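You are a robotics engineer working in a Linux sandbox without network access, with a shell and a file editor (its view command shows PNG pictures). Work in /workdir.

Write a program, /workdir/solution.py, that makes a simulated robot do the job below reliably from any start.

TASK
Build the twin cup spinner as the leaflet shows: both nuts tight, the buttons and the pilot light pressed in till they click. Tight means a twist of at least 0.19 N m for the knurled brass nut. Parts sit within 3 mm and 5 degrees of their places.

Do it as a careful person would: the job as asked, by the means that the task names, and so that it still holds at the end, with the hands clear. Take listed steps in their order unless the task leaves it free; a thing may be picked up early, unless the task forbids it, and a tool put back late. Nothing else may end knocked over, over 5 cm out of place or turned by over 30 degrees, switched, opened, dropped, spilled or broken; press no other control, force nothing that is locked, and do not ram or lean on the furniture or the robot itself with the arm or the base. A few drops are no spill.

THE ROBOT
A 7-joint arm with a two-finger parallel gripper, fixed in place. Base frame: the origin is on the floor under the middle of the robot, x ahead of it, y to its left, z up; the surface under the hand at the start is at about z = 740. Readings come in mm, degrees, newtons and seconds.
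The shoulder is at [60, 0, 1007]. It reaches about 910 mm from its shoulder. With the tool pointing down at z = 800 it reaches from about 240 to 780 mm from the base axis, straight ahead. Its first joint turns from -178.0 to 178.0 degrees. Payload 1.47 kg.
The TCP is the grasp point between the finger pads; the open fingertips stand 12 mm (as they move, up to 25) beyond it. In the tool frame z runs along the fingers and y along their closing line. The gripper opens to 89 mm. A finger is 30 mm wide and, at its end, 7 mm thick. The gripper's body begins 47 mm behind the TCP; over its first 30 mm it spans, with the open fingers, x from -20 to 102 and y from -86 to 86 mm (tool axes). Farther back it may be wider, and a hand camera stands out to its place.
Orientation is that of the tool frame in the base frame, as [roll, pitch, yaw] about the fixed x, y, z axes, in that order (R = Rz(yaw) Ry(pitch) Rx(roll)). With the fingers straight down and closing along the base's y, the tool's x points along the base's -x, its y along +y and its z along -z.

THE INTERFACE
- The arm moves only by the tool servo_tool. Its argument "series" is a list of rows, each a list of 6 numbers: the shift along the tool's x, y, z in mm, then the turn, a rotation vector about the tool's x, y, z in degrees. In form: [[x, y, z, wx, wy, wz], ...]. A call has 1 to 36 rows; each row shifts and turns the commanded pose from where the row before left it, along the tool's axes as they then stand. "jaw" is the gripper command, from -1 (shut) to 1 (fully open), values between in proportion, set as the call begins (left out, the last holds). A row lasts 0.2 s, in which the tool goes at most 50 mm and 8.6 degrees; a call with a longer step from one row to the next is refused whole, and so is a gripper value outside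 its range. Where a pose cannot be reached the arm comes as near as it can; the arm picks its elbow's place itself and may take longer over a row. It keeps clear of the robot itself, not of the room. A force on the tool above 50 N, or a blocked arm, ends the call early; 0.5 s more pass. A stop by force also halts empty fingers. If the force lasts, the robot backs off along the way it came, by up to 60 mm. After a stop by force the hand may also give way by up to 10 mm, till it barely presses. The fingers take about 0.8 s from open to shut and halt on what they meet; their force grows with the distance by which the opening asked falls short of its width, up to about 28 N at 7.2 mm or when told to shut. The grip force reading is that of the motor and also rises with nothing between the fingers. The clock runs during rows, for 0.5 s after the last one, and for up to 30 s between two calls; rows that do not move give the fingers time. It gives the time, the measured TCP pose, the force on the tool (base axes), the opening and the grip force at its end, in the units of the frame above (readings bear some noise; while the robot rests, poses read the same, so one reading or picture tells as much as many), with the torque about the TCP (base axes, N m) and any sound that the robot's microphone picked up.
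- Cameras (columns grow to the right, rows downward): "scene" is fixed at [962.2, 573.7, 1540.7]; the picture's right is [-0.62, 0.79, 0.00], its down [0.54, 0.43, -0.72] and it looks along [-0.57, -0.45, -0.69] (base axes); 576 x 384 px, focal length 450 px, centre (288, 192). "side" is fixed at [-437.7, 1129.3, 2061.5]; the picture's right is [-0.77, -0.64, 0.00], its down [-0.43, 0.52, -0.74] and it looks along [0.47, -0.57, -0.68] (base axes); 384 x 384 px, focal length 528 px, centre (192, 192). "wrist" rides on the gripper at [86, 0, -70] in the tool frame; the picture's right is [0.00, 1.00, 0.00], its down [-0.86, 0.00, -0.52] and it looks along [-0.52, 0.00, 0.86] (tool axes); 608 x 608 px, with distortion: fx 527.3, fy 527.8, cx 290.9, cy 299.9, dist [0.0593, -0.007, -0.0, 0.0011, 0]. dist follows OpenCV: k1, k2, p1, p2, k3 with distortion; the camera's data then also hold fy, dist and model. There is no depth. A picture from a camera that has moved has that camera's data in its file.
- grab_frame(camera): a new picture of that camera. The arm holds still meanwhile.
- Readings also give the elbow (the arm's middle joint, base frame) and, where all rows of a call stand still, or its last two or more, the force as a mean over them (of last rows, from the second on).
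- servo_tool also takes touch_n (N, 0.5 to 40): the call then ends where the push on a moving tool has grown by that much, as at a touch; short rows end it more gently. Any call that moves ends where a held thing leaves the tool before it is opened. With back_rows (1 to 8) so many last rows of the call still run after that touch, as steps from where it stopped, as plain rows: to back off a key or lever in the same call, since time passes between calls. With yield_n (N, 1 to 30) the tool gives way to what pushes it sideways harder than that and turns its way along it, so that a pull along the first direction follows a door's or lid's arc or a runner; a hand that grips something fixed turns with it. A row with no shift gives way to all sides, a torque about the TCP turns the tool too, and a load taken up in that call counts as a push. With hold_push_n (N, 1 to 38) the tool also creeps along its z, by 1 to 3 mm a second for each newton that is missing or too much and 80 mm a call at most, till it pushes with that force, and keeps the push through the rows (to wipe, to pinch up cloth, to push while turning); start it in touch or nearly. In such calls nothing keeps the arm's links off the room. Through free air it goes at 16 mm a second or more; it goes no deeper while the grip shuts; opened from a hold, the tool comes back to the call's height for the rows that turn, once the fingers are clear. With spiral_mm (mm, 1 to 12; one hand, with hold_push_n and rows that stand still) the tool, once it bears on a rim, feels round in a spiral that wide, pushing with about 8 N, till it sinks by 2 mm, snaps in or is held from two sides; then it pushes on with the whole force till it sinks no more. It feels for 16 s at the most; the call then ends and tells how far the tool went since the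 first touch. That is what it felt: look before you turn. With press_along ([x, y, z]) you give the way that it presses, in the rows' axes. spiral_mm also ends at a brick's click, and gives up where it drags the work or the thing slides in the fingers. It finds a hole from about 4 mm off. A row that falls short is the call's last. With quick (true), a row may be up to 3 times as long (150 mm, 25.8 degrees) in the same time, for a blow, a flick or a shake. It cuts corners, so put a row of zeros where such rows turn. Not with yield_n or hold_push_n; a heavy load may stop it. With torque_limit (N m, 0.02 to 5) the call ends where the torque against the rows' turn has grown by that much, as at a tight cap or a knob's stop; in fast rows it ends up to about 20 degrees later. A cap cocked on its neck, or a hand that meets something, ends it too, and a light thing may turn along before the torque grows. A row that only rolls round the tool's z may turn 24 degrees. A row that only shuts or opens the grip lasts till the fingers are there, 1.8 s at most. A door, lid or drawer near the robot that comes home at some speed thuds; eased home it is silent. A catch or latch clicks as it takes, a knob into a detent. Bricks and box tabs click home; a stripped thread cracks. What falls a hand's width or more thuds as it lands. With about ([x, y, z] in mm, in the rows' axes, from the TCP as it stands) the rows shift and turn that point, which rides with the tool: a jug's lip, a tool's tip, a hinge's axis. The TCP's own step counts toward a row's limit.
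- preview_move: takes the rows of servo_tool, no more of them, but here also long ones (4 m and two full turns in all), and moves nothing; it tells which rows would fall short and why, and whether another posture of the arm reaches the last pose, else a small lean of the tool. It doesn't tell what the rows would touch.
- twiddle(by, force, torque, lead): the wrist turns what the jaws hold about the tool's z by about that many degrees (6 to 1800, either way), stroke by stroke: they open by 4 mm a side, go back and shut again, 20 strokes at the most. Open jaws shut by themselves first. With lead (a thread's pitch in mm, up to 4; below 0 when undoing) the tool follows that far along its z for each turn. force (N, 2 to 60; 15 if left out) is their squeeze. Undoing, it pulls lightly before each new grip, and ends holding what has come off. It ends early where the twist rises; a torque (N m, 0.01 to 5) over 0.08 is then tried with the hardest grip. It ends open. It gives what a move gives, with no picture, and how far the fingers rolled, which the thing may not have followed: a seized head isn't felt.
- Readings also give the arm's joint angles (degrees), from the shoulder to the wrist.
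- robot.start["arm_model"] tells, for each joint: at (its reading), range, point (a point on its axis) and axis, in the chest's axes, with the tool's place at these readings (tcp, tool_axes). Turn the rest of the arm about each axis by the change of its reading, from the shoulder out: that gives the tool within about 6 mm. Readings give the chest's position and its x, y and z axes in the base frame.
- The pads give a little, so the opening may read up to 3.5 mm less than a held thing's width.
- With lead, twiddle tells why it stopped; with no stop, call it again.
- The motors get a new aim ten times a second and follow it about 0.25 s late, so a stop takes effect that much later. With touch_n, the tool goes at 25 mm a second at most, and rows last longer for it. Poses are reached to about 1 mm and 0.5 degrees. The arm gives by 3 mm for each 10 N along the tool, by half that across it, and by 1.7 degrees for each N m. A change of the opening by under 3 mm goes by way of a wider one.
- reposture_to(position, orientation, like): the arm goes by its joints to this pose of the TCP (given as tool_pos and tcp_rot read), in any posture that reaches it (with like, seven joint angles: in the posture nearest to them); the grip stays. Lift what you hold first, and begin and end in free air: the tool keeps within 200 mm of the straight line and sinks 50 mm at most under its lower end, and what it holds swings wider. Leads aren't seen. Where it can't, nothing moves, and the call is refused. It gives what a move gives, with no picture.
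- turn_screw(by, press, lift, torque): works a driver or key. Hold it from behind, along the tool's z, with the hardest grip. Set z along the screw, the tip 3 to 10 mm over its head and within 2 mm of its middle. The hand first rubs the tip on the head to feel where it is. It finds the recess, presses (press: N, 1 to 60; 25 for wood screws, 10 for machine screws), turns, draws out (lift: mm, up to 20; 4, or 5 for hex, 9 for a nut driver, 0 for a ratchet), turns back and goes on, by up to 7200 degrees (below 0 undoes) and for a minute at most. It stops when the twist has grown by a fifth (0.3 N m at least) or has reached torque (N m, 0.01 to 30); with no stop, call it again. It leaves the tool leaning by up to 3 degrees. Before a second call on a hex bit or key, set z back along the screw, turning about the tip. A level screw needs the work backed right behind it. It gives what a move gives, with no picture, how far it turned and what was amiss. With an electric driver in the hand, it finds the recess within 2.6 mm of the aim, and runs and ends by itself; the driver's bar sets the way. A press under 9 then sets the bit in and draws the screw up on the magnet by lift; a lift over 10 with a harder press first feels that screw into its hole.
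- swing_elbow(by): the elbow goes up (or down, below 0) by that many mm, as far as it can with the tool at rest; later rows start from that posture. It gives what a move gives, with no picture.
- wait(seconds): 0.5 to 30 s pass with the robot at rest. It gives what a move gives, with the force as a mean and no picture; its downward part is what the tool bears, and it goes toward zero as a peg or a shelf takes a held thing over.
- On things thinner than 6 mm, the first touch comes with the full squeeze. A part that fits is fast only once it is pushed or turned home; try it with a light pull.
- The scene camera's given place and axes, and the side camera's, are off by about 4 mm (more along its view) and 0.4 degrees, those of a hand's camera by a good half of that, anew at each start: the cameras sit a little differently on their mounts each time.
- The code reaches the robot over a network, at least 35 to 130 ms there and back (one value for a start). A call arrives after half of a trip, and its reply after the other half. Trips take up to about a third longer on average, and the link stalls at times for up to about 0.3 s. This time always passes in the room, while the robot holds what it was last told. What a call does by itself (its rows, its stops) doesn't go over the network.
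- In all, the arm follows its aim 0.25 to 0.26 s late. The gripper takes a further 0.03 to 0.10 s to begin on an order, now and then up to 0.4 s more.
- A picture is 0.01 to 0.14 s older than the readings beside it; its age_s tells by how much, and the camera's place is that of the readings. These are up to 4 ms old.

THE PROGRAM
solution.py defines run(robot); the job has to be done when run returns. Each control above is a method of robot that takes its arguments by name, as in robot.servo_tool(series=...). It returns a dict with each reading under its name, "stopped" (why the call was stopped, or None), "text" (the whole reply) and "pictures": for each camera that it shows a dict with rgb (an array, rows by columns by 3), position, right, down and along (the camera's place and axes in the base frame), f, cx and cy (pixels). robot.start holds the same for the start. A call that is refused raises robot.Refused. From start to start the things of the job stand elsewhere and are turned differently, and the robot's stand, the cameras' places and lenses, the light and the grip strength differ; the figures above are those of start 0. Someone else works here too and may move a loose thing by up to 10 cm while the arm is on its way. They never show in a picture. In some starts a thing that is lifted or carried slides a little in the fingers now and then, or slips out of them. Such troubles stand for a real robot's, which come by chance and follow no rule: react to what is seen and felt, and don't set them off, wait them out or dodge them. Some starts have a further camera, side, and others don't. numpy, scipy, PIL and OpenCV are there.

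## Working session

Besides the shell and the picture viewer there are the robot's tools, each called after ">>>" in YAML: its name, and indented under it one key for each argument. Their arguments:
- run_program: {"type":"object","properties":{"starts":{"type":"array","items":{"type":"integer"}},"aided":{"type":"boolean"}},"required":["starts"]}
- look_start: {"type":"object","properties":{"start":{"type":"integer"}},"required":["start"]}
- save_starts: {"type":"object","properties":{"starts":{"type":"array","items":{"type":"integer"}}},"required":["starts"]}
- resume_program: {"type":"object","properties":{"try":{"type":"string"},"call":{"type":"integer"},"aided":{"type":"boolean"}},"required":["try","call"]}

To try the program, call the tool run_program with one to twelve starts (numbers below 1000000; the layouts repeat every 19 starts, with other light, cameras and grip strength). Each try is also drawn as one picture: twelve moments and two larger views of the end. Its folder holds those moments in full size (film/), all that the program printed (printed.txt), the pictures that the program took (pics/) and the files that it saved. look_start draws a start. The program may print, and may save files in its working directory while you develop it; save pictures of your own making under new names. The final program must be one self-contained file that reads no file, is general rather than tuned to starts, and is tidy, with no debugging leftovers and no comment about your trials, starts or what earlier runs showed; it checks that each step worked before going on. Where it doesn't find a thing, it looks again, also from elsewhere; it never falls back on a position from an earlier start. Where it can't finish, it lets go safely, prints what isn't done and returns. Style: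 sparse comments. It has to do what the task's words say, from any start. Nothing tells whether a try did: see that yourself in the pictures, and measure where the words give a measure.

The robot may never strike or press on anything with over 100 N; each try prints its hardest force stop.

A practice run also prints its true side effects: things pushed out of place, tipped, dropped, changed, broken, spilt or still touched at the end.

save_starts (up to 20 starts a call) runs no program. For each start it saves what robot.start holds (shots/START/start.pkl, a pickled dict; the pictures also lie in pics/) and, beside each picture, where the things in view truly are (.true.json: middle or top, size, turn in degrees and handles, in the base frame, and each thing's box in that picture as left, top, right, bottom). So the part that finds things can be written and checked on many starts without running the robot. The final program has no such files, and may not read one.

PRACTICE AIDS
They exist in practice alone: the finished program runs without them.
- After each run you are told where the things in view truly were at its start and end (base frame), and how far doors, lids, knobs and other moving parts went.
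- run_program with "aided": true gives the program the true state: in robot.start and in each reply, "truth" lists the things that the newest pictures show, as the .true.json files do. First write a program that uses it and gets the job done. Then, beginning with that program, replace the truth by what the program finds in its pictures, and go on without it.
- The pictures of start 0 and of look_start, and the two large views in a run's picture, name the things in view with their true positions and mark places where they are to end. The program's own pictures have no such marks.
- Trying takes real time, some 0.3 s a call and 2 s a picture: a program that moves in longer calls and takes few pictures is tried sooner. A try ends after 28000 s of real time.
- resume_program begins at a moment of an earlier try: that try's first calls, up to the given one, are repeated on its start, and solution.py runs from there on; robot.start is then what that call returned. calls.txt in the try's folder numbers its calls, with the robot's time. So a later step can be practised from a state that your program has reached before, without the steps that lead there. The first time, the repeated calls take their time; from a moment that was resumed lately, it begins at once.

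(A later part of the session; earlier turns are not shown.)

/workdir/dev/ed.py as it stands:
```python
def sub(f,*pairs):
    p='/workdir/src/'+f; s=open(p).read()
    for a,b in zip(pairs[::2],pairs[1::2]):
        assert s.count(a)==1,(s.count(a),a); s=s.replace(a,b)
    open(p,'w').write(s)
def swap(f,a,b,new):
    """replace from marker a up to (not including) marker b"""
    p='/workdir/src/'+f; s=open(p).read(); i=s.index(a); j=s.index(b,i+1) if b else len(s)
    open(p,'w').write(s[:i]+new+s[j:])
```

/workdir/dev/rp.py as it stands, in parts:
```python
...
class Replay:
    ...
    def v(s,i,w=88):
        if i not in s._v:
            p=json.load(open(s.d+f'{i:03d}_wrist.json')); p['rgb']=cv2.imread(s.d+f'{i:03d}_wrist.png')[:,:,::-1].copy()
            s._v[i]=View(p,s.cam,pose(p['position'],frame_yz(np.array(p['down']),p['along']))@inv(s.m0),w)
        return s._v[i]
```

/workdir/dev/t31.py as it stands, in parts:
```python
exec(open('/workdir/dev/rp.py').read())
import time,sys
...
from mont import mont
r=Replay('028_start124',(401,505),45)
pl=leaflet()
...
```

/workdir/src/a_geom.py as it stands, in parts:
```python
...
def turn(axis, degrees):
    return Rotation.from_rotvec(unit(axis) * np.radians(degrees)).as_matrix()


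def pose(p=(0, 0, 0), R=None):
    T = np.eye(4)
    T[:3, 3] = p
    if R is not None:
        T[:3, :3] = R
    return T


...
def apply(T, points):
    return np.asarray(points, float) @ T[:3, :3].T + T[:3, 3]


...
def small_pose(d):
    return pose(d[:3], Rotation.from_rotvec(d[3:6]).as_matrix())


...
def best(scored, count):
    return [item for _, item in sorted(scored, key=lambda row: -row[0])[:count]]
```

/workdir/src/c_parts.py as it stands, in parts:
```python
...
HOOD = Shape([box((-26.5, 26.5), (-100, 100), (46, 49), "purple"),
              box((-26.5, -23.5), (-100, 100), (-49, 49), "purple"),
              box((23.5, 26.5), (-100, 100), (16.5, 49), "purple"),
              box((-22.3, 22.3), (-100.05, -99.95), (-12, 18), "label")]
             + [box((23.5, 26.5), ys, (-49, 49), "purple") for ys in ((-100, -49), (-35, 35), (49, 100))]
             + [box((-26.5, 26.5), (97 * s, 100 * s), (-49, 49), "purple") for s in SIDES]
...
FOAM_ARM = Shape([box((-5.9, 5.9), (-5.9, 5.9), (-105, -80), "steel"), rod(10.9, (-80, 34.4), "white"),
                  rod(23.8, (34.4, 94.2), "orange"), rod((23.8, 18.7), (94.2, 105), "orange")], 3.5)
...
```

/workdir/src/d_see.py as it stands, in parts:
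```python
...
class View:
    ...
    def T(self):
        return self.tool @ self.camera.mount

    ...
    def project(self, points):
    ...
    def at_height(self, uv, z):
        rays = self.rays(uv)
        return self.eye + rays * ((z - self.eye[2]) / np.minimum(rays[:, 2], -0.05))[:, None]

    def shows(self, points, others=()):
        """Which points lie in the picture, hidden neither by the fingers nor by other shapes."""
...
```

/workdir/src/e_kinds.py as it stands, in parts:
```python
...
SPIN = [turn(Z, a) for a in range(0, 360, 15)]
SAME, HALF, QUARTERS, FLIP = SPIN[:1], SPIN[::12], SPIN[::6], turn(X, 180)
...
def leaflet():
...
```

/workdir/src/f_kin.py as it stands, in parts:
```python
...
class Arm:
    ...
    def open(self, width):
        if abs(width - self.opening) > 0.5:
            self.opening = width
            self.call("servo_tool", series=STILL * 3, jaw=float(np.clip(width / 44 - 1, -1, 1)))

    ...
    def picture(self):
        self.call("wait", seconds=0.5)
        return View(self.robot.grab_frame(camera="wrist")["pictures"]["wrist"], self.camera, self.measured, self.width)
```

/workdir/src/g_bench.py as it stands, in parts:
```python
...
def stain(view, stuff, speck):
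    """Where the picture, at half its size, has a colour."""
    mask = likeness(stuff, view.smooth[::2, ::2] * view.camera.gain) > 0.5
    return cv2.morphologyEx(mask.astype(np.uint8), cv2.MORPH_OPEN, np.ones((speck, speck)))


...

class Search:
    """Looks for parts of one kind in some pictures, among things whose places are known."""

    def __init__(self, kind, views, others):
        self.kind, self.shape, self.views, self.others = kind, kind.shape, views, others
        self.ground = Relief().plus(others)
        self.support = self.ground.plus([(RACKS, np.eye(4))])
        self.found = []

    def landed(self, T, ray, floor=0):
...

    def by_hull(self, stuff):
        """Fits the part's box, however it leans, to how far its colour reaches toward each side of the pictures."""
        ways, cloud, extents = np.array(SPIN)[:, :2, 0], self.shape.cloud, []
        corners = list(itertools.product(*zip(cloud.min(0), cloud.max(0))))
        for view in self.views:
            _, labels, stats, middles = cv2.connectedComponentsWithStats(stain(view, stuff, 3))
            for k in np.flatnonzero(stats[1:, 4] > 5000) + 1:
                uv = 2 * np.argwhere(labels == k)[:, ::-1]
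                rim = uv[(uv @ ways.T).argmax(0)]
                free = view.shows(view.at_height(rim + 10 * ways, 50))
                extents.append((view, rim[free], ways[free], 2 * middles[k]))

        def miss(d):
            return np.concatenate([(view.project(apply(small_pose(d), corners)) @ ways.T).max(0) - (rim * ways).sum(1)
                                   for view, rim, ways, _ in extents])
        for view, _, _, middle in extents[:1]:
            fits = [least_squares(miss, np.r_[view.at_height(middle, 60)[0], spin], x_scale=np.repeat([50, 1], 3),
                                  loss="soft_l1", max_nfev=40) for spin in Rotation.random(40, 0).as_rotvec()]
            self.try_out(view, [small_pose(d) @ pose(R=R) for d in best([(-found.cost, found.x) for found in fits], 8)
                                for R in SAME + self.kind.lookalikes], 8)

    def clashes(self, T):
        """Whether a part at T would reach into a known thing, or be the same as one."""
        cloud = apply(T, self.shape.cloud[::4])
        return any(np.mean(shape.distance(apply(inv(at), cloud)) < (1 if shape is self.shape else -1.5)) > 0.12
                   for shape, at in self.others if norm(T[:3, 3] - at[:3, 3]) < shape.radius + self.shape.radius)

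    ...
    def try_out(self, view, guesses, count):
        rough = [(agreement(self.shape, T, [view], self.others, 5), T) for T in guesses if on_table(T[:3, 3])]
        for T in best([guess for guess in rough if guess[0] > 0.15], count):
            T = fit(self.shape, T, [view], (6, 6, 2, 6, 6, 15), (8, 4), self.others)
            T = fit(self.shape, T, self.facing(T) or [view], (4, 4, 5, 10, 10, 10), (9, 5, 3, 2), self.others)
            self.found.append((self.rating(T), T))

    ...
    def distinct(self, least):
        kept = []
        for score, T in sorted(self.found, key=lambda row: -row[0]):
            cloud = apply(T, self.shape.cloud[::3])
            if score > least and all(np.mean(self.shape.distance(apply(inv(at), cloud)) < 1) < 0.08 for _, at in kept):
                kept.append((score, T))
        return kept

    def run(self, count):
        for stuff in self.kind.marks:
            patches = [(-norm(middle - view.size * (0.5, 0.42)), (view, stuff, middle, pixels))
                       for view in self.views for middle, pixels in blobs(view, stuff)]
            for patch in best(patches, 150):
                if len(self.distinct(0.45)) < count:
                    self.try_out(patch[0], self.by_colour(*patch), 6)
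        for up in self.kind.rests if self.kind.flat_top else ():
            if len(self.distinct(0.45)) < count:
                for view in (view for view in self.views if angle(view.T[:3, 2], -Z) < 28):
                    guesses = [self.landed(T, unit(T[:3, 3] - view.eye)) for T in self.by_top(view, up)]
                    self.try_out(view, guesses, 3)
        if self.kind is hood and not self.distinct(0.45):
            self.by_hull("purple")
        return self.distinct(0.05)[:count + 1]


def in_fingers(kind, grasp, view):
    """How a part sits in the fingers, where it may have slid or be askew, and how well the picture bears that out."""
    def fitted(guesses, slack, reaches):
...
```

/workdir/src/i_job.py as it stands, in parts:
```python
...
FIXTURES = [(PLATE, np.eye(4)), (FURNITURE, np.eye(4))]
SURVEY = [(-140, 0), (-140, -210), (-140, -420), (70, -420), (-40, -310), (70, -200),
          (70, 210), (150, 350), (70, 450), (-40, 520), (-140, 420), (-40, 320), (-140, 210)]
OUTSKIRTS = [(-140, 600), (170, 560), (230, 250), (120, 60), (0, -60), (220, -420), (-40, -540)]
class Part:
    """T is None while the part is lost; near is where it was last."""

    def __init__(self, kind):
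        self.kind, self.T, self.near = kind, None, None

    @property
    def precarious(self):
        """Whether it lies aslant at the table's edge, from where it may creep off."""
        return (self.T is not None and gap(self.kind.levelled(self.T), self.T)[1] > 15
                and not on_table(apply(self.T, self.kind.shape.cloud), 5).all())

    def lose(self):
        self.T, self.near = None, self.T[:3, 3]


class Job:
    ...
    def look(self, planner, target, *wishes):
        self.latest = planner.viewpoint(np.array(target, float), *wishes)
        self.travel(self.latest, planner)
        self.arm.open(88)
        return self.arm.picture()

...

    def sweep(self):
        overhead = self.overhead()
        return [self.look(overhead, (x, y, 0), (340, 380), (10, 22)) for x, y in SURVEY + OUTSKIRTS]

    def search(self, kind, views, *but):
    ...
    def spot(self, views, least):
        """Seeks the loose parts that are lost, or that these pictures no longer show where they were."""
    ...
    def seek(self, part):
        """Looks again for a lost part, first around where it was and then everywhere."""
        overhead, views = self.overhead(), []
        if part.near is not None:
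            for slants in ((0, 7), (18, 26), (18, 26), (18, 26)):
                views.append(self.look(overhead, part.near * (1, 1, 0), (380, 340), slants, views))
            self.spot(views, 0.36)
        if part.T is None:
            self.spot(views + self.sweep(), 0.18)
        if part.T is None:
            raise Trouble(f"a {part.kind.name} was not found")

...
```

View /tmp/o.png

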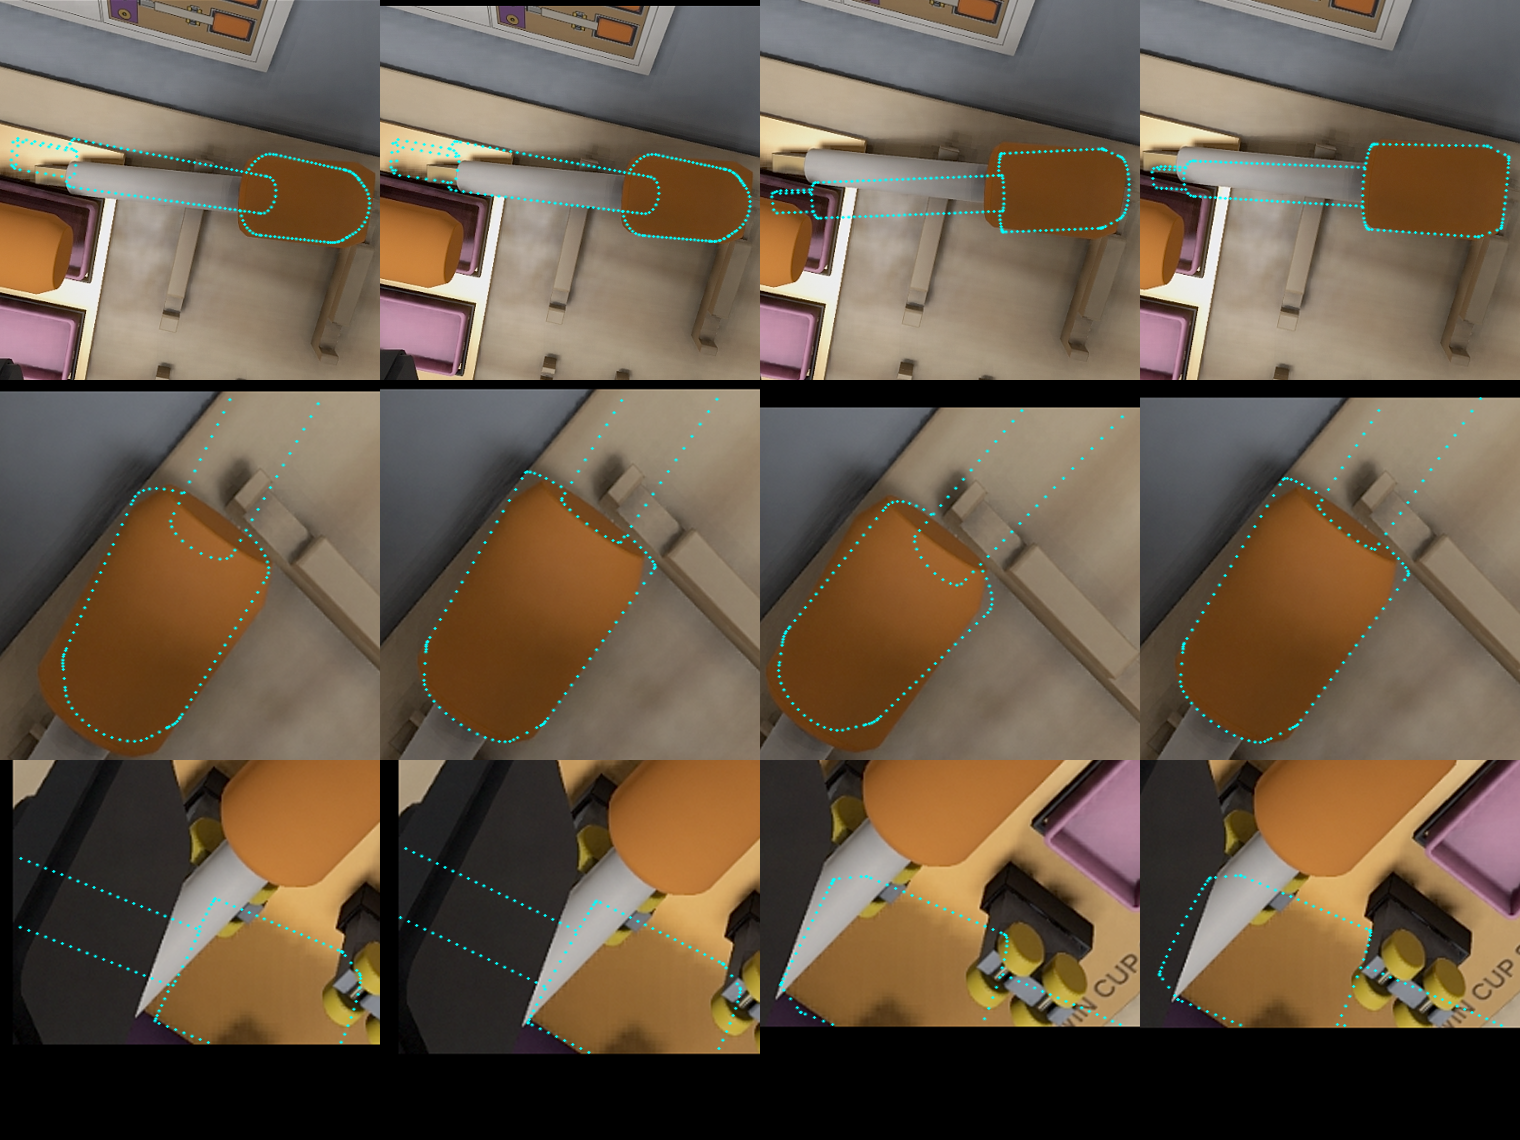

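```bash
cd /workdir && cat src/b_shape.py; cat dev/ed.py; sed -n 40,89p src/a_geom.py
```

```text
# ---------------------------------------------------------------- shapes

SHADED = ["steel", "purple", "grey", "pink"]


def box(xs, ys, zs, stuff, soft=0.0):
    """A box whose edges are rounded by soft."""
    low, high = np.sort([xs, ys, zs], 1).T.astype(float)
    return dict(T=pose((low + high) / 2), half=(high - low) / 2, slope=None, stuff=stuff, soft=soft)


def rod(radius, span, stuff, soft=0.0, at=(0, 0, 0), axis=Z):
    """A cylinder, or a cone for a pair of radii, over a span of its axis."""
    r0, r1 = np.broadcast_to(radius, 2)
    half = np.array([r0 + r1, r0 + r1, span[1] - span[0]]) / 2
    T = pose(np.array(at) + axis * np.mean(span), swing(Z, axis))
    return dict(T=T, half=half, slope=(r1 - r0) / (2 * half[2]), stuff=stuff, soft=soft)


def walls(at, half, thick, zs, stuff, soft=0.0):
    (x, y), (a, b) = at, half
    return [side for s in (-1, 1) for side in (
        box((x + s * a, x + s * (a - thick)), (y - b, y + b), zs, stuff, soft),
        box((x - a + thick / 2, x + a - thick / 2), (y + s * b, y + s * (b - thick)), zs, stuff, soft))]


class Shape:
    """A union of boxes and rods, with points along its edges and over its skin."""

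    def __init__(self, solids, pitch):
        self.solids, self.pitch = solids, pitch
        self.R = np.array([s["T"][:3, :3] for s in solids])
        self.p = np.array([s["T"][:3, 3] for s in solids])
        self.half = np.array([s["half"] for s in solids])
        self.round = np.array([s["slope"] is not None for s in solids])
        self.slope = np.array([s["slope"] or 0.0 for s in solids])
        self.soft = np.array([s["soft"] for s in solids])
        self.stuff = np.array([s["stuff"] for s in solids] + ["air"])
        self.edge, self.tangent, self.edge_of = self.gather(self.rims)
        self.skin, self.normal, self.skin_of = self.gather(self.faces, lift=0.1)
        self.cloud = np.vstack([self.edge, self.skin])
        self.radius = norm(self.cloud, axis=1).max()

    def steps(self, half, pitch=None):
        n = max(1, int(round(2 * half / (pitch or self.pitch))))
        return ((np.arange(n) + 0.5) / n * 2 - 1) * half

    def ring(self, radius, pitch=None):
        a = self.steps(np.pi * max(radius, 2), pitch) / max(radius, 2)
        return np.column_stack([np.cos(a), np.sin(a), 0 * a])

    def rims(self, half, slope):
        if slope is not None:
            for z in (-half[2], half[2]):
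                out = self.ring(half[0], min(self.pitch, half[0] / 2))
                yield out * (half[0] + slope * z) + z * Z, np.cross(Z, out)
            return
        for k, a, b in itertools.product(range(3), (-1, 1), (-1, 1)):
            along = np.eye(3)[k]
            yield np.outer(self.steps(half[k]), along) + np.roll([0, a, b], k) * half, along

    def faces(self, half, slope):
        pitch = 1.6 * self.pitch
        if slope is not None:
            out = self.ring(half[0], pitch)
            for z in self.steps(half[2], pitch):
                yield out * (half[0] + slope * z) + z * Z, unit(out - slope * Z)
            for s in (-1, 1):
                middle = (half[0] + slope * s * half[2]) / 2
                for r in middle + self.steps(middle, pitch):
                    yield self.ring(r, pitch) * r + s * half[2] * Z, s * Z
            return
        for k, s in itertools.product(range(3), (-1, 1)):
            spans = [[s * half[j]] if j == k else self.steps(half[j], pitch) for j in range(3)]
            yield np.array(list(itertools.product(*spans))), s * np.eye(3)[k]

    def gather(self, source, lift=0.0):
        rows = [(apply(s["T"], p), np.broadcast_to(d, p.shape) @ s["T"][:3, :3].T, np.full(len(p), i))
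                for i, s in enumerate(self.solids) for p, d in source(s["half"], s["slope"])]
        points, directions, owner = (np.concatenate(column) for column in zip(*rows))
        outside = self.distance(points + lift * directions) > (0.01 if lift else -0.1)
        return points[outside], directions[outside], owner[outside]

    def distance(self, points):
        """Signed distance of points from the shape."""
        local = (points[None] - self.p[:, None]) @ self.R
        d = np.abs(local) - self.half[:, None]
        rods = local[self.round]
        d[self.round, :, 0] = (norm(rods[..., :2], axis=2) - self.half[self.round, :1]
                               - self.slope[self.round, None] * np.clip(rods[..., 2], -self.half[self.round, 2:],
                                                                        self.half[self.round, 2:]))
        d[self.round, :, 1] = -1e3
        return (norm(np.maximum(d, 0), axis=2) + np.minimum(d.max(2), 0)).min(0)

    def cast(self, eye, rays, shrink=0.0):
        """For each ray the distance to the first solid it meets, that solid (-1: none) and the face's axis."""
        o = (eye - self.p)[:, None] @ self.R
        d = rays @ self.R
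        d[np.abs(d) < 1e-9] = 1e-9
        half = np.maximum(self.half - shrink, 1e-3)[:, None]
        near, far = (-np.sign(d) * half - o) / d, (np.sign(d) * half - o) / d
        k = self.round
        if k.any():
            o, d, slope = o[k], d[k], self.slope[k, None]
            r, dr = half[k, :, 0] + slope * o[..., 2], slope * d[..., 2]
            a = (d[..., :2] ** 2).sum(2) - dr ** 2
            b = (o[..., :2] * d[..., :2]).sum(2) - r * dr
            square = b * b - a * ((o[..., :2] ** 2).sum(2) - r * r)
            root = np.sqrt(np.maximum(square, 0))
            enter = np.where((a < 0) & (dr < 0), -1e9, (-b - root) / a)
            near[k, :, 0] = near[k, :, 1] = np.where(square < 0, 1e9, enter)
            far[k, :, 0] = far[k, :, 1] = np.where((a < 0) & (dr > 0), 1e8, (-b + root) / a)
        first = near.max(2)
        first[(first > far.min(2)) | (first < 0)] = 1e9
        solid, ray = first.argmin(0), np.arange(len(rays))
        depth = first[solid, ray]
        return depth, np.where(depth < 1e9, solid, -1), near[solid, ray].argmax(1)

    def hides(self, eye, points, shrink=0.08):
        return self.cast(eye, unit(points - eye), shrink)[0] < norm(points - eye, axis=1) - 0.3

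    def outline(self, eye, pixel):
        """The edges that show from the eye: points, tangents, the stuff on both sides and their solids."""
        rows = [(self.edge, self.tangent, self.edge_of)]
        for i in np.flatnonzero(self.round & (self.half[:, 2] > 0.3)):
            o, (r, _, h), slope = (eye - self.p[i]) @ self.R[i], self.half[i], self.slope[i]
            cosine = (r + slope * o[2]) / max(norm(o[:2]), 1e-6)
            for s in (-1, 1) if abs(cosine) < 1 else ():
                a = np.arctan2(o[1], o[0]) + s * np.arccos(cosine)
                out = np.array([np.cos(a), np.sin(a), 0])
                p = (r * out + np.outer(self.steps(h), Z + slope * out)) @ self.R[i].T + self.p[i]
                rows.append((p, np.tile(self.R[i] @ unit(Z + slope * out), (len(p), 1)), np.full(len(p), i)))
        points, tangents, owner = (np.concatenate(column) for column in zip(*rows))
        seen = ~self.hides(eye, points)
        points, tangents, owner = points[seen], tangents[seen], owner[seen]
        rays = unit(points - eye)
        aside = unit(np.cross(rays, tangents))
        across = 1.5 * pixel * aside
        (d0, s0, f0), (d1, s1, f1) = (self.cast(eye, unit(rays + s * across)) for s in (-1, 1))
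        sides = np.column_stack([self.stuff[s0], self.stuff[s1]])
        close = [self.stuff[self.cast(eye, unit(rays + s * across))[1]] for s in (-0.15, 0.15)]
        border = (sides[:, 0] != sides[:, 1]) & (close[0] != close[1])
        crease = (sides[:, 0] == sides[:, 1]) & np.isin(sides[:, 0], SHADED) & ((f0 != f1) | (np.abs(d0 - d1) > 6))
        real = border | crease
        points = points - (self.soft[owner] * self.bulge(points, owner, aside))[:, None] * aside
        return points[real], tangents[real], sides[real], owner[real]

    def bulge(self, points, owner, aside):
        """How far sharp edges stand out past ones rounded by 1, seen from the side."""
        local = np.einsum("ni,nij->nj", points - self.p[owner], self.R[owner])
        corner = np.sign(local)
        corner[self.round[owner], :2] = unit(local[self.round[owner], :2])
        reach = np.einsum("nij,nj,ni->n", self.R[owner], corner, aside)
        return reach - np.clip(reach, -1, 1)


def sub(f,*pairs):
    p='/workdir/src/'+f; s=open(p).read()
    for a,b in zip(pairs[::2],pairs[1::2]):
        assert s.count(a)==1,(s.count(a),a); s=s.replace(a,b)
    open(p,'w').write(s)
def swap(f,a,b,new):
    """replace from marker a up to (not including) marker b"""
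    p='/workdir/src/'+f; s=open(p).read(); i=s.index(a); j=s.index(b,i+1) if b else len(s)
    open(p,'w').write(s[:i]+new+s[j:])
def apply(T, points):
    return np.asarray(points, float) @ T[:3, :3].T + T[:3, 3]


def shifted(T, d):
    return pose(T[:3, 3] + d, T[:3, :3])


def rotvec(R):
    return Rotation.from_matrix(R).as_rotvec()


def small_pose(d):
    return pose(d[:3], Rotation.from_rotvec(d[3:6]).as_matrix())


def angle(a, b):
    return float(np.degrees(np.arccos(np.clip(unit(a) @ unit(b), -1, 1))))


def swing(a, b):
    """The shortest turn that takes direction a to b."""
    axis = np.cross(a, b)
    if norm(axis) < 1e-6:
        axis = np.cross(a, X if abs(unit(a)[0]) < 0.9 else Y)
    return turn(axis, angle(a, b))


def frame_yz(y, z):
    z = unit(z)
    y = unit(y - (y @ z) * z)
    return np.column_stack([np.cross(y, z), y, z])


def heading(v):
    return float(np.degrees(np.arctan2(v[1], v[0])))


def wrap(degrees):
    return (degrees + 180) % 360 - 180


def ramp(x, zero, one):
    return np.clip((x - zero) / (one - zero), 0, 1)


def best(scored, count):
    return [item for _, item in sorted(scored, key=lambda row: -row[0])[:count]]
```

```bash
cd /workdir && cat src/h_plan.py; cat dev/t11.py
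```

```text
# ---------------------------------------------------------------- planning

TUCKED = np.radians([np.nan, -25, 0, 128, 0, 77, np.nan])

# Fingertip poses for pushing a thing at the origin along x: upright, leaning past a wall, and raking from afar.
PUSHERS = ([pose(-15 * X, S @ turn(X, 180 + lean)) for S in HALF for lean in (0, -25, 25)]
           + [pose(-7 * X, S @ QUARTERS[1] @ FLIP) @ pose(8 * X, turn(Y, lean)) for S in HALF for lean in (-15, -30)]
           + [pose(-back * X, turn(Y, lean + 180)) @ pose(15 * X) for lean, back in ((25, 8), (40, 16), (40, 38))])

Option = collections.namedtuple("Option", "cost opening T")
Move = collections.namedtuple("Move", "start grip opening target final")


class Planner:
    """Chooses grips, viewpoints and ways over a relief, and over a ceiling where it can; shunned poses have failed."""

    def __init__(self, arm, relief, shunned, ceiling=TABLE):
        self.arm, self.relief, self.shunned = arm, relief, shunned
        self.tight, self.easy, self.near, self.wide = (relief.grown(margin) for margin in (1, 4, 8, 20))
        self.lofty = Relief(np.maximum(self.wide.z, ceiling))

    def jaws(self, T, width, least):
        """The cost of having the hand at a pose, and the widest opening that it has room for."""
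        cramped = self.near.room(apply(T, palm_swept())) <= 4
        if not cramped or self.near.room(apply(T, palm_swept(round(width) + 18))) > 4:
            for cost, relief, play in ((0, self.easy, 18), (4, self.easy, 10), (12, self.easy, 6),
                                       (20, self.tight, 10), (32, self.tight, 6)):
                play = min(play, 88 - round(width))
                if relief.room(apply(T, swept(round(width), play))) > least:
                    return cost + 45 * cramped, width + play
        return np.inf, 0

    def distrust(self, poses):
        return sum(50 * (norm((poses - T)[:, :3, 3], axis=1) < 30) * (norm((poses - T)[:, :3, :3], axis=(1, 2)) < 0.5)
                   for T in self.shunned)

    def rate(self, poses, widths, rise, least=0.8):
        """Costs (infinite where the hand cannot go) and openings for tool poses."""
        lean = np.degrees(np.arccos(np.clip(-poses[:, 2, 2], -1, 1)))
        slope = np.degrees(np.arcsin(np.clip(np.abs(poses[:, 2, 1]), 0, 1)))
        lowest = (poses[:, 2, 3] + fingertip(widths) * poses[:, 2, 2] - 15 * np.abs(poses[:, 2, 0])
                  - (widths / 2 + 7) * np.abs(poses[:, 2, 1]))
        costs, openings = np.full(len(poses), np.inf), np.zeros(len(poses))
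        rows = np.flatnonzero((lean < 62) & (lowest > TABLE + least))
        if len(rows):
            q, reached = self.arm.solve(poses[rows])
            for nearby in (poses[rows] @ pose(-STANDOFF * Z), pose(rise * Z) @ poses[rows]):
                reached &= self.arm.solve(nearby, seed=q, spare=2)[1]
            reached &= self.wide.room(self.arm.underside(q)) > 10
            for i, joints in zip(rows[reached], q[reached]):
                cost, openings[i] = self.jaws(poses[i], widths[i], least)
                costs[i] = cost + 0.5 * lean[i] + slope[i] * (0.5 if slope[i] < 36 else 3) + self.arm.kinematics.strain(joints)
        return costs + self.distrust(poses), openings

    def options(self, kind, T, grips, rise=70, least=0.8):
        """For each grip that suits a part at T: its cost, the opening, and the part's pose turned to match."""
        turned = np.array([T @ pose(R=S) for S in kind.turns])
        poses = np.array([turned @ grip.T for grip in grips.values()]).reshape(-1, 4, 4)
        widths = np.repeat([grip.width for grip in grips.values()], len(turned))
        costs, openings = (a.reshape(-1, len(turned)) for a in self.rate(poses, widths, rise, least))
        return {key: Option(row.min(), opening[row.argmin()], turned[row.argmin()])
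                for key, row, opening in zip(grips, costs, openings) if row.min() < np.inf}

    def leeway(self):
        """How far level ground reaches around each place."""
        z = self.relief.z
        level = (cv2.morphologyEx(z, cv2.MORPH_GRADIENT, np.ones((3, 3))) < 0.5) & (z < 1)
        level &= on_table(np.dstack(np.indices(z.shape)) + Relief.CORNER, 0)
        return Relief(cv2.distanceTransform(level.astype(np.uint8), cv2.DIST_L2, 5))

    def free_spots(self, cloud, turns, origin, away):
        """Level places well within reach, at least away mm from the origin, and the turns in which a part fits there."""
        radius = norm(cloud[:, :2], axis=1).max()
        spots = np.mgrid[-200:220:5, -500:620:5, 0:1].reshape(3, -1).T.astype(float)
        spots[:, 2], room = self.relief.under(spots), self.leeway.under(spots)
        air = Relief(cv2.distanceTransform((self.relief.z < 25).astype(np.uint8), cv2.DIST_L2, 5)).under(spots)
        reach, trip = (norm((spots - p)[:, :2], axis=1) for p in (self.arm.shoulder, origin))
        score = (np.minimum(room, radius + 60) + 0.6 * np.minimum(air, 140) - 0.06 * trip
                 - 0.3 * np.abs(reach - 490) - np.maximum(0, reach - 680) - 0.25 * norm(to_middle(spots), axis=1))
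        score[(room < min(radius, 30) + 8) | (trip < away)] = -np.inf
        while score.max() > -np.inf:
            spot = spots[score.argmax()]
            spins = [S for S in turns if self.leeway.under(spot + cloud @ S.T).min() > 7]
            if spins:
                yield spot, spins
            score[norm(spots - spot, axis=1) < (50 if spins else 25)] = -np.inf

    def haven(self, kind, T, grasp):
        """Where to set down a held part: as it lay at T, but on a free spot if that is near the table's edge."""
        cloud = kind.shape.cloud @ T[:3, :3].T
        spots = () if on_table(T[:3, 3], 70) else self.free_spots(cloud, SPIN[::2], T[:3, 3], 0)
        for spot, spins in itertools.islice(spots, 12):
            targets = np.array([pose(spot - cloud[:, 2].min() * Z, S @ T[:3, :3]) for S in spins])
            costs = self.rate(targets @ inv(grasp), np.full(len(spins), self.arm.width), 70, -1.5)[0]
            if costs.min() < np.inf:
                return targets[costs.argmin()]
        return T

    @staticmethod
    def usable(kind, up, grips):
        """The grips that suit a part lying on open ground with this side up."""
        ups = up @ kind.turns
        floor = (kind.shape.cloud @ up).min()

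        def suits(grip):
            x, y, z, height = (ups @ grip.T[:3]).T
            palm = height - 47 * z + np.minimum(104 * x, -22 * x) - 86 * np.abs(y)
            tips = height + fingertip(grip.width) * z - 15 * np.abs(x) - (grip.width / 2 + 10) * np.abs(y)
            return np.any((z < -0.48) & (palm > floor + 4) & (tips > floor + 0.3))
        return {key: grip for key, grip in grips.items() if suits(grip)}

    def staging(self, kind, up, tilt, takes, onward, *whence):
        """A move to a free spot, where the part settles from a tilt with this side up, ready for an onward grip."""
        grips = self.usable(kind, tilt @ up, {key: kind.grips[key] for key in takes})
        grips = {key: grips[key] for key in best([(-takes[key].cost - grips[key].cost, key) for key in grips], 12)}
        onward, R = self.usable(kind, up, onward), swing(up, Z) @ tilt.T
        cloud = kind.shape.cloud @ R.T
        sink = (cloud[:, 2].min() - (kind.shape.cloud @ up).min()) * Z
        turns = SAME if kind.round and abs(R[2, 2]) > 0.99 else SPIN[::2]
        for spot, spins in itertools.islice(self.free_spots(cloud, turns, *whence), 12 if grips else 0):
            moves, rated = [], []
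            for S in spins:
                target = pose(spot - cloud[:, 2].min() * Z, S @ R)
                puts = self.options(kind, target, grips, least=0.3)
                costs = {key: takes[key].cost + puts[key].cost + grips[key].cost for key in puts}
                moves += [(costs[key], key, puts[key].T, shifted(target @ pose(R=tilt), sink))
                          for key in sorted(costs, key=costs.get)[:1]]
            for cost, key, target, settled in sorted(moves, key=lambda row: row[0]):
                if len(rated) < 4:
                    further = [option.cost + onward[k].cost for k, option in self.options(kind, settled, onward).items()]
                    rated += [(-cost - min(further), (key, target))] if further else []
            if rated:
                return best(rated, 1)[0]
        return None

    def transfer(self, kind, T, place=None):
        """The next move that brings a part nearer to its place, or else out of the way."""
        def move(key, target, final):
            return Move(takes[key].T, every[key], takes[key].opening, target, final)

        onward = every = dict(enumerate(kind.grips))
        takes = self.options(kind, T, every)
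        if place and takes:
            fitting = {key: grip for key, grip in every.items()
                       if grip.cost < MAKESHIFT and (kind is not nut or grip.T[2, 2] < -0.9 and grip.cost < 6)}
            puts = self.options(kind, place.goal, fitting, place.entry + 25, least=0.3)
            for key in best([(-takes[key].cost - puts[key].cost - every[key].cost, key) for key in takes if key in puts], 1):
                return move(key, puts[key].T, True)
            onward = {key: every[key] for key in puts}
        rests = list(kind.rests)
        while rests and onward and takes:
            nearer = [up for up in rests if self.usable(kind, up, onward)]
            for tilt, up in itertools.product(kind.tilts, nearer):
                staged = self.staging(kind, up, tilt, takes, onward, T[:3, 3], 0 if place else 170)
                if staged:
                    return move(*staged, False)
            rests = [up for up in rests if not any(up is done for done in nearer)]
            onward = {key: grip for tilt, up in itertools.product(kind.tilts, nearer)
                      for key, grip in self.usable(kind, tilt @ up, every).items()}
        return None

    def vacant(self, kind, T):
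        return on_table(T[:3, 3], 25) and self.relief.room(apply(T, kind.shape.cloud)) > -1.5

    def shoves(self, kind, T):
        """Strokes of the shut fingers against a part, each with where it should slide to, the most promising first."""
        cloud = kind.shape.cloud @ T[:3, :3].T
        spread = np.mean(norm(cloud[:, :2], axis=1) ** 2)
        beside = Planner(self.arm, self.relief.plus([(kind.shape, T)]), self.shunned)
        shares, found = (0, -0.75, 0.75) if kind.shape.radius > 30 else (0,), []
        for S, share, length in itertools.product(SPIN[::2], shares, (30, 40 + kind.shape.radius / 2)):
            ahead, aside, _ = (cloud @ S).T
            offset = share * (aside.max() if share > 0 else -aside.min())
            contact = T[:3, 3] + S @ (ahead[np.abs(aside - offset) < 10].min(), offset, 0)
            moved = T
            for _ in range(5):
                lever = np.cross(Z, apply(moved @ inv(T), contact) - moved[:3, 3])
                spin = length / 5 * lever @ S[:, 0] / (spread + lever @ lever)
                moved = pose(moved[:3, 3] + length / 5 * S[:, 0] - spin * lever, turn(Z, np.degrees(spin)) @ moved[:3, :3])
            if not self.vacant(kind, moved):
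                continue
            strokes = []
            for pusher in PUSHERS:
                stroke = np.array([pose(contact + s * S[:, 0], S) @ pusher @ pose(-fingertip(0) * Z)
                                   for s in np.linspace(-14, length, 5)])
                stroke[:, 2, 3] += 2 - min(self.easy.room(apply(at, swept(0, 6))) for at in stroke)
                cost = self.rate(stroke, np.zeros(5), STANDOFF)[0].max() + beside.rate(stroke[:1], np.zeros(1), STANDOFF)[0][0]
                if cost < np.inf and apply(stroke[0], fingers(0).edge)[:, 2].min() < T[2, 3] + cloud[:, 2].max() - 6:
                    strokes.append((-cost, stroke[[0, -1]]))
            promise = self.leeway.under(moved[:3, 3]) - 0.3 * abs(norm((moved[:3, 3] - self.arm.shoulder)[:2]) - 490)
            found += [(promise, (stroke, moved)) for stroke in best(strokes, 1)]
        return best(found, len(found))

    def headroom(self, relief, poses, q, load=()):
        hand = np.vstack([fingers(round(max(self.arm.width, 0))).edge[::2], PALM.cloud[::2], *load])
        points = hand @ poses[:, :3, :3].transpose(0, 2, 1) + poses[:, None, :3, 3]
        return min(relief.room(points).min(), relief.room(self.arm.underside(q)).min())

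    def inland(self, load):
        """The pose nearest to the middle of the bench that a load can go to straight and low."""
        start, ends = self.arm.aim, []
        for yaw in (0, -25, 25, -50, 50):
            poses = np.linspace(start, shifted(start, turn(Z, yaw) @ to_middle(start[:3, 3])), 16)
            for T, q, reached in zip(poses, *self.arm.solve(poses, seed=self.arm.joints)):
                if not reached or q[5] < np.radians(15) or self.headroom(self.near, T[None], q[None], load) < 8:
                    break
                ends.append((-norm(to_middle(T[:3, 3])) - 0.4 * gap(start, T)[0], T))
        return best(ends, 1)[0] if ends else start

    def ladder(self, T, heights, seed):
        """A pose raised to each of the heights, or as far as the arm reaches, with its joint angles."""
        poses = np.array([T] + [shifted(T, max(0, height - T[2, 3]) * Z) for height in heights])
        q, reached = self.arm.solve(poses, seed=seed, spare=1)
        return [(poses[k], q[k]) for k in np.cumsum(np.cumprod(reached[1:]))]

    def way(self, goal, load):
        """A pose over the start, and legs of evenly turning joint angles from there to one over the goal."""
        arm, start = self.arm, self.arm.aim
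        low = min(start[2, 3], goal[2, 3])
        if not load and norm((goal - start)[:2, 3]) > 200:
            low = max(low, 160)
        heights = low + np.array([0, 15, 30, 50, 70, 90, 110, 135, 160, 200, 250, 300])
        rungs = list(zip(self.ladder(start, heights, arm.joints), self.ladder(goal, heights, arm.solve([goal], spare=1)[0])))
        for relief, tuck, ((first, a), (_, b)) in itertools.product((self.lofty, self.wide, self.near), (0, 0.3, 1), rungs):
            stops = [a, *(q + tuck * np.nan_to_num(TUCKED - q) for q in (a, b) if tuck), b]
            q = np.vstack([np.linspace(p, n, 25 + 24 * int(np.degrees(abs(n[0] - p[0])) / 55))[1:]
                           for p, n in zip(stops, stops[1:])])
            if self.headroom(relief, arm.poses(q), q, load) > 12:
                return first, q.reshape(-1, 24, 7)
        raise Trouble("there is no free way")

    def viewpoint(self, target, distances, slants, earlier=(), radius=0, broadside=(0, 0, 0)):
        """A tool pose that shows the target, near the present one and from a side not yet seen."""
        mount, outward = self.arm.camera.mount, heading(target - self.arm.shoulder)
        rows = list(itertools.product(enumerate(distances), range(-150, 151, 30), (-14, 0, 15, 31, 48, 66)))
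        poses = np.array([pose(target, turn(Z, outward + yaw) @ turn(Y, -pitch) @ FLIP)
                          @ pose(-mount[:3, 3] - distance * mount[:3, :3] @ (0, -0.1, 1)) for (_, distance), yaw, pitch in rows])
        q, reached = self.arm.solve(poses)
        eyes = (poses @ mount)[:, :3, 3]
        sights = unit(eyes - target)
        slant = np.degrees(np.arccos(sights[:, 2]))
        lines = target + sights[:, None] * np.arange(radius + 8, 160, 3)[:, None]
        cost = (np.array([12 * k for (k, _), _, _ in rows]) + np.degrees(np.abs(q - self.arm.joints)).max(1) / 8
                + 1.5 * np.abs(slant - np.clip(slant, *slants)) - 70 * np.minimum(np.abs(sights @ broadside), 0.5)
                + 80 * (self.near.room(lines) < 0) + self.distrust(poses))
        if earlier:
            cost -= [min(60, *(angle(sight, view.eye - target) for view in earlier))
                     + min(gap(T, view.tool)[1] for view in earlier) / 6 for sight, T in zip(sights, poses)]
        for relief, i in itertools.product((self.lofty, self.wide), np.flatnonzero(reached)[np.argsort(cost[reached])]):
            if self.headroom(relief, poses[i:i + 1], q[i:i + 1]) > 25:
                return poses[i]
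        raise Trouble("there is no place to look from")


# dry runs from random dropped poses
import sys; A=sys.argv[1:]; sys.argv=['x']
exec(open('/workdir/dev/t5.py').read())
from scipy.spatial import ConvexHull
@functools.lru_cache(None)
def com(k):
    c=k.shape.cloud; p=np.random.default_rng(0).uniform(c.min(0),c.max(0),(40000,3)); return p[k.shape.distance(p)<0].mean(0)
def stable(k,rng):
    c=k.shape.cloud; c=c[ConvexHull(c).vertices]-com(k); up=unit(rng.normal(size=3)); h=lambda u:-(c@u.T).min(0)
    for it in range(150):
        u=unit(up+rng.normal(size=(30,3))*.08*.97**it); u=np.vstack([u,up]); up=u[h(u).argmin()]
    return turn(Z,rng.uniform(0,360))@swing(up,Z)
w=Planner.way
def way(self,goal,load):
    try: return w(self,goal,load)
    except Trouble:
        arm=self.arm; job.notes.append(f'{np.degrees(arm.joints).round().astype(int)}>{np.degrees(arm.solve([goal],spare=1)[0][0]).round().astype(int)}'.replace('  ',' ')); raise
Planner.way=way
for seed in (range(int(A[0]),int(A[1])) if len(A)==2 else map(int,A[1:])):
    rng=np.random.default_rng(seed); s=int(rng.integers(19)); i=int(rng.choice([1,2,3,4,5,6,7,9,11,13,15,17,19]))
    job=prepared(s,i); part,place=job.parts[i],job.places[i]; k=part.kind; rel=job.planner(part).relief; T0=part.T
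    for n in range(300):
        T=pose(T0[:3,3]+rng.uniform(0,1)*(place.T-T0)[:3,3]+rng.normal(size=3)*(60 if k.round else 35),stable(k,rng) if n%20==0 else T[:3,:3]); c=apply(T,k.shape.cloud); r=rel.room(c)
        T=shifted(T,-r*Z); c[:,2]-=r; low=c[c[:,2]<c[:,2].min()+1]
        if on_table(T[:3,3],8) and np.mean(low[:,2]-rel.under(low)<7)>.7 and c[:,2].min()<22: break
    part.T=T; ok,txt=solve(job,place,8); print(seed,'L%d'%s,txt,flush=True)
```

```bash
cd /workdir && export OMP_NUM_THREADS=1 OPENBLAS_NUM_THREADS=1; cp -r src dev/src_bak_028; python3 - <<'E'
exec(open('dev/ed.py').read())
swap('g_bench.py','    def by_hull(self, stuff):','    def clashes(self, T):','''    def extents(self, stuff, least):
        """How far each large patch of a colour reaches toward the sides that are free in its picture."""
        ways = np.array(SPIN)[:, :2, 0]
        for view in self.views:
            _, labels, stats, middles = cv2.connectedComponentsWithStats(stain(view, stuff, 3))
            for k in np.flatnonzero(stats[1:, 4] > least) + 1:
                uv = 2 * np.argwhere(labels == k)[:, ::-1]
                rim = uv[(uv @ ways.T).argmax(0)]
                free = view.shows(view.at_height(rim + 10 * ways, 50))
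                yield Extent(view, rim[free], ways[free], view.at_height(2 * middles[k], 60))

    def by_hull(self, hull, extents, count):
        """Fits the hull of the part's coloured piece, however it leans, to extents, and tries out the best fits."""
        def miss(d):
            points = apply(small_pose(d) @ centred, hull)
            return np.concatenate([(view.project(points) @ ways.T).max(0) - (rim * ways).sum(1) for view, rim, ways, _ in extents])

        centred = pose(-np.mean(hull, 0))
        for view, _, _, middle in extents[:1]:
            fits = [least_squares(miss, np.r_[middle[0], spin], x_scale=np.repeat([50, 1], 3), loss="soft_l1", max_nfev=40)
                    for spin in Rotation.random(40, 0).as_rotvec()]
            self.try_out(view, [small_pose(d) @ centred @ pose(R=R) for d in best([(-found.cost, found.x) for found in fits], count)
                                for R in SAME + self.kind.lookalikes], 8)

''')
sub('g_bench.py','''        if self.kind is hood and not self.distinct(0.45):
            self.by_hull("purple")
''','''        if self.kind is hood and not self.distinct(0.45):
            corners = list(itertools.product(*zip(HOOD.cloud.min(0), HOOD.cloud.max(0))))
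            self.by_hull(corners, list(self.extents("purple", 5000)), 8)
        for extent in self.extents("orange", 1000) if self.kind is foam_arm else ():
            if len(self.distinct(0.45)) < count and len(extent.ways) > 15 and extent.view.shows(extent.middle, self.others)[0]:
                self.by_hull(FOAM_ARM.edge[FOAM_ARM.stuff[FOAM_ARM.edge_of] == "orange"], [extent], 40)
''','''class Search:
''','''Extent = collections.namedtuple("Extent", "view rim ways middle")


class Search:
''')
E
cat > dev/t32.py <<'E'
exec(open('/workdir/dev/rp.py').read())
import time
r=Replay('028_start124',(401,505),45)
pl=leaflet()
others=FIXTURES+[(p.kind.shape,p.T) for p in pl[:-2]]+[(FOAM_ARM,p.T) for p in pl[-2:] if p.T[0,3]>0]
for a,b in ((1107,1176),(1193,1262),(1279,1349),(1365,1435),(1134,1134),(1220,1220),(1289,1289),(1356,1356)):
    ids=[i for i in r.ids if a<=i<=b]
    views=[r.v(i) for i in ids]
    s=Search(foam_arm,views,others)
    print([(ids[views.index(e.view)],len(e.ways),e.middle[0,:2].round().tolist(),bool(e.view.shows(e.middle,others)[0])) for e in s.extents('orange',1000)])
    t=time.time(); f=s.run(1); print(round(time.time()-t),[(round(a,2),T[:3,3].round(),T[:3,2].round(2)) for a,T in f])
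E
python3 dev/t32.py
```

```text
[(1107, 24, [44.0, -90.0], False), (1110, 24, [45.0, -85.0], False), (1113, 24, [44.0, -84.0], False), (1116, 24, [42.0, -90.0], False), (1134, 24, [107.0, -252.0], True), (1134, 12, [44.0, -83.0], False), (1167, 14, [47.0, -92.0], False), (1170, 24, [43.0, -88.0], False)]
4 [(np.float64(0.49), array([  95., -191.,   28.]), array([ 0.15, -0.92,  0.35]))]
[(1193, 24, [45.0, -89.0], False), (1196, 24, [44.0, -86.0], False), (1199, 24, [44.0, -93.0], False), (1202, 24, [45.0, -86.0], False), (1208, 8, [45.0, -90.0], False), (1214, 14, [94.0, -261.0], True), (1217, 11, [93.0, -261.0], True), (1220, 24, [107.0, -253.0], True), (1220, 24, [42.0, -81.0], False), (1220, 11, [4.0, 5.0], True), (1253, 13, [47.0, -91.0], False), (1256, 24, [43.0, -88.0], False), (1259, 8, [111.0, -277.0], True)]
7 [(np.float64(0.59), array([  96., -186.,   40.]), array([ 0.15, -0.95,  0.28]))]
[(1279, 24, [45.0, -88.0], False), (1282, 24, [44.0, -86.0], False), (1285, 24, [42.0, -89.0], False), (1289, 24, [44.0, -93.0], False), (1289, 19, [107.0, -258.0], True), (1292, 7, [29.0, -85.0], False), (1307, 24, [107.0, -253.0], True), (1307, 13, [44.0, -83.0], False), (1340, 13, [47.0, -92.0], False), (1343, 24, [43.0, -88.0], False)]
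9 [(np.float64(0.66), array([  96., -186.,   40.]), array([ 0.15, -0.95,  0.28])), (np.float64(0.15), array([ 107., -221.,   10.]), array([ 0.1 , -0.91,  0.4 ]))]
[(1365, 24, [44.0, -89.0], False), (1368, 24, [44.0, -86.0], False), (1371, 24, [44.0, -93.0], False), (1374, 24, [45.0, -86.0], False), (1380, 9, [45.0, -90.0], False), (1386, 14, [94.0, -262.0], True), (1389, 11, [93.0, -261.0], True), (1392, 24, [107.0, -253.0], True), (1392, 24, [42.0, -81.0], False), (1392, 11, [4.0, 5.0], True), (1426, 13, [47.0, -92.0], False), (1429, 24, [43.0, -88.0], False), (1432, 8, [111.0, -277.0], True)]
7 [(np.float64(0.6), array([  96., -186.,   40.]), array([ 0.15, -0.95,  0.28]))]
[(1134, 24, [107.0, -252.0], True), (1134, 12, [44.0, -83.0], False)]
3 [(np.float64(0.47), array([  95., -191.,   26.]), array([ 0.15, -0.92,  0.36]))]
[(1220, 24, [107.0, -253.0], True), (1220, 24, [42.0, -81.0], False), (1220, 11, [4.0, 5.0], True)]
3 [(np.float64(0.47), array([  96., -186.,   38.]), array([ 0.15, -0.96,  0.25])), (np.float64(0.11), array([60., 48., 28.]), array([-0.99, -0.16,  0.01]))]
[(1289, 24, [44.0, -93.0], False), (1289, 19, [107.0, -258.0], True)]
3 [(np.float64(0.46), array([ 107., -224.,    8.]), array([ 0.11, -0.91,  0.41]))]
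[(1356, 24, [45.0, -93.0], False)]
1 [(np.float64(0.18), array([ 103., -343.,   74.]), array([ 0.27,  0.81, -0.52]))]
```

```bash
cd /workdir && export OMP_NUM_THREADS=1 OPENBLAS_NUM_THREADS=1; python3 - <<'E'
exec(open('dev/ed.py').read())
sub('i_job.py','''    """T is None while the part is lost; near is where it was last."""

    def __init__(self, kind):
        self.kind, self.T, self.near = kind, None, None
''','''    """T is None while the part is lost; near is where it was last."""

    def __init__(self, kind):
        self.kind, self.T, self.near, self.sweeps = kind, None, None, 0
''','''    def sweep(self):
        overhead = self.overhead()
        return [self.look(overhead, (x, y, 0), (340, 380), (10, 22)) for x, y in SURVEY + OUTSKIRTS]
''','''    def sweep(self, again=0):
        """Pictures of the whole table, aimed a little differently each time."""
        overhead, aside = self.overhead(), 40 * min(again, 1) * turn(Z, 137 * again) @ X
        return [self.look(overhead, aside + (x, y, 0), (340, 380), (10, 22)) for x, y in SURVEY + OUTSKIRTS]
''','''            self.spot(views + self.sweep(), 0.18)
''','''            self.spot(views + self.sweep(part.sweeps), 0.1 if part.sweeps else 0.18)
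            part.sweeps += 1
''')
E
cat dev/t5.py
```

```text
# dry run of the whole job with a kinematic robot and perfect sight
exec(open('/workdir/dev/h.py').read())
def LOG(*a,**k): pass
def SHOW(T): return []
def TEXT(T): return 0
INL=[]
BASE=Relief().plus(FIXTURES)
def snap(part):
    k,T=part.kind,part.T
    if k in(pan,post,hood,nut) and T[2,2]<-.5: T=T@pose(R=FLIP)
    up=max((k.rests@k.turns).reshape(-1,3),key=lambda up:T[2,:3]@up)
    if angle(T[:3,:3]@up,Z)<(10 if k.shape.radius<40 else 3):
        T=pose(T[:3,3],swing(T[:3,:3]@up,Z)@T[:3,:3]); r=BASE.room(apply(T,k.shape.cloud))
        if abs(r)<4 or k is nut: T=shifted(T,-r*Z)
    part.T=T
def settle(part):
    k,T=part.kind,part.T; ups=(k.rests@k.turns).reshape(-1,3)
    if k is pan and T[2,2]**2>.1: ups=[Z,-Z]
    up=max(ups,key=lambda up:T[2,:3]@up)
    T=pose(T[:3,3],swing(T[:3,:3]@up,Z)@T[:3,:3]); part.T=shifted(T,-BASE.room(apply(T,k.shape.cloud))*Z)
fit=lambda shape,T,*a,**k:T
agreement=lambda *a,**k:1.
in_fingers=lambda kind,g,v:(g,1.)
Search.__init__=lambda s,*a:None
Search.settle=lambda s,T:(T,1.,99)
Job.absent=lambda *a:False
def mock(job):
    job.notes=[]; arm=job.arm; K=arm.kinematics; arm.reading=dict(arm.reading,stopped=None)
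    def put(T,q):
        arm.commanded=T; arm.reading.update({'tool_pos':T[:3,3],'tcp_rot':Rotation.from_matrix(T[:3,:3]).as_euler('xyz',degrees=True),'joint angles':np.degrees(q)})
    T=arm.camera.work@pose((-60,0,300),FLIP); put(T,K.solve([T])[0][0])
    def follow(path,step,**o):
        for T in paced([arm.aim,*path],40):
            T=arm.camera.work@T; q,r=K.solve([T],seed=arm.joints,spare=0)
            if gap(K.forward(q)[0][0],T)[0]>3: job.notes.append('SHORT%s'%np.degrees(q[0]).round()); job.odd=True; raise Trouble('short')
            put(T,q[0])
        return False
    def reposture(q): put(K.forward(q[None])[0][0],q)
    def open_(w): arm.opening=w; arm.reading['width']=w or job.w
    def feel(c,**k):
        if 'about' in k: job.notes.append('WIND'); job.odd=True
        return 'torque asked for'
    arm.follow,arm.reposture,arm.open,arm.feel,arm.call=follow,reposture,open_,feel,lambda *a,**k:None
    def twist(d,l): job.notes.append('WIND'); job.odd=True; follow([pose(arm.aim[:3,3],turn(Z,-a)@arm.aim[:3,:3]) for a in np.linspace(0,d,9)[1:]],9); return True
    arm.twist=twist
    arm.picture=lambda:types.SimpleNamespace(eye=(arm.tool@arm.camera.mount)[:3,3],tool=arm.tool)
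    def take(part,m,views):
        job.cur=part; job.w=m.grip.width; job.notes.append('%s(%s w%d+%d c%d lean %d>%d up %d)'%(part.kind.name.split()[-1],'F' if m.final else '%d,%d'%tuple(m.target[:2,3]),m.grip.width,m.opening-m.grip.width,m.grip.cost,angle((m.start@m.grip.T)[:3,2],-Z)+.5,angle((m.target@m.grip.T)[:3,2],-Z)+.5,angle(m.target[:3,2],Z)+.5))
        cr=[job.planner(part).near.room(apply(P@m.grip.T,palm_swept()))<=4 for P in (m.start,m.target)]; job.notes[-1]+=' CRAMPED%d%d'%tuple(cr) if any(cr) else ''; job.odd|=any(cr)
        job.odd|= m.grip.cost>100 or len(job.notes)>2; Job.take(job,part,m,views); INL.append((part.kind.name,norm(to_middle(m.start[:3,3])),norm(to_middle(arm.aim[:3,3]))))
    def set_down(T): Job.set_down(job,T); settle(job.cur)
    def push(part,stroke): job.notes.append('SHOVE'); job.odd=True; job.w=0; Job.push(job,part,stroke)
    def press(part,place): job.w=0; arm.heard="snap"; Job.press(job,part,place)
    job.take,job.set_down,job.push,job.press=take,set_down,push,press
    job.lower=lambda tool:arm.move(shifted(tool,PROUD.get(job.held.kind,0)*(tool[2,3]>100)*Z)) or 0
def solve(job,place,tries=7):
    job.notes.clear(); job.odd=False; t=time.time()
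    part=min((p for p in job.loose if p.kind is place.kind),key=lambda p:gap(p.T,place.T)[0]); T=part.T
    for n in range(tries):
        try: job.build(place)
        except Trouble as e:
            job.notes.append('<%s>'%e); job.odd=True; job.shunned.append(job.latest); job.held=None
            if 'no way to take' in str(e): break
        if place.part: break
    ok=bool(place.part)
    if not ok: part.T=place.T; place.part=part
    return ok,'%s %s %s tilt %d: %s %ds'%('  ' if ok else '**',part.kind.name,T[:3,3].round().astype(int),angle(T[:3,2],Z),' '.join(job.notes),time.time()-t)
def prepared(s,i=0):
    job=scene(s,i)[0]; mock(job); ref=scene(0)[0]
    for p,r in list(zip(job.parts,ref.parts))[i:]:
        if p.T is None or p.kind in (roller,post): p.T=r.T
        snap(p)
    return job
if 't5' in sys.argv[0]:
  for s in map(int,sys.argv[1:]):
    job=prepared(s); print(s)
    for p in job.parts:
        if p.precarious: job.notes.clear(); job.odd=0; job.clear_away(p); print('  early',job.notes)
    for place in job.places:
        ok,txt=solve(job,place)
        if job.odd or not ok: print(txt,flush=True)
  for k in dict.fromkeys(r[0] for r in INL): print(k,np.mean([r[1:] for r in INL if r[0]==k],0),end='; ')
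  print(len(INL))
```

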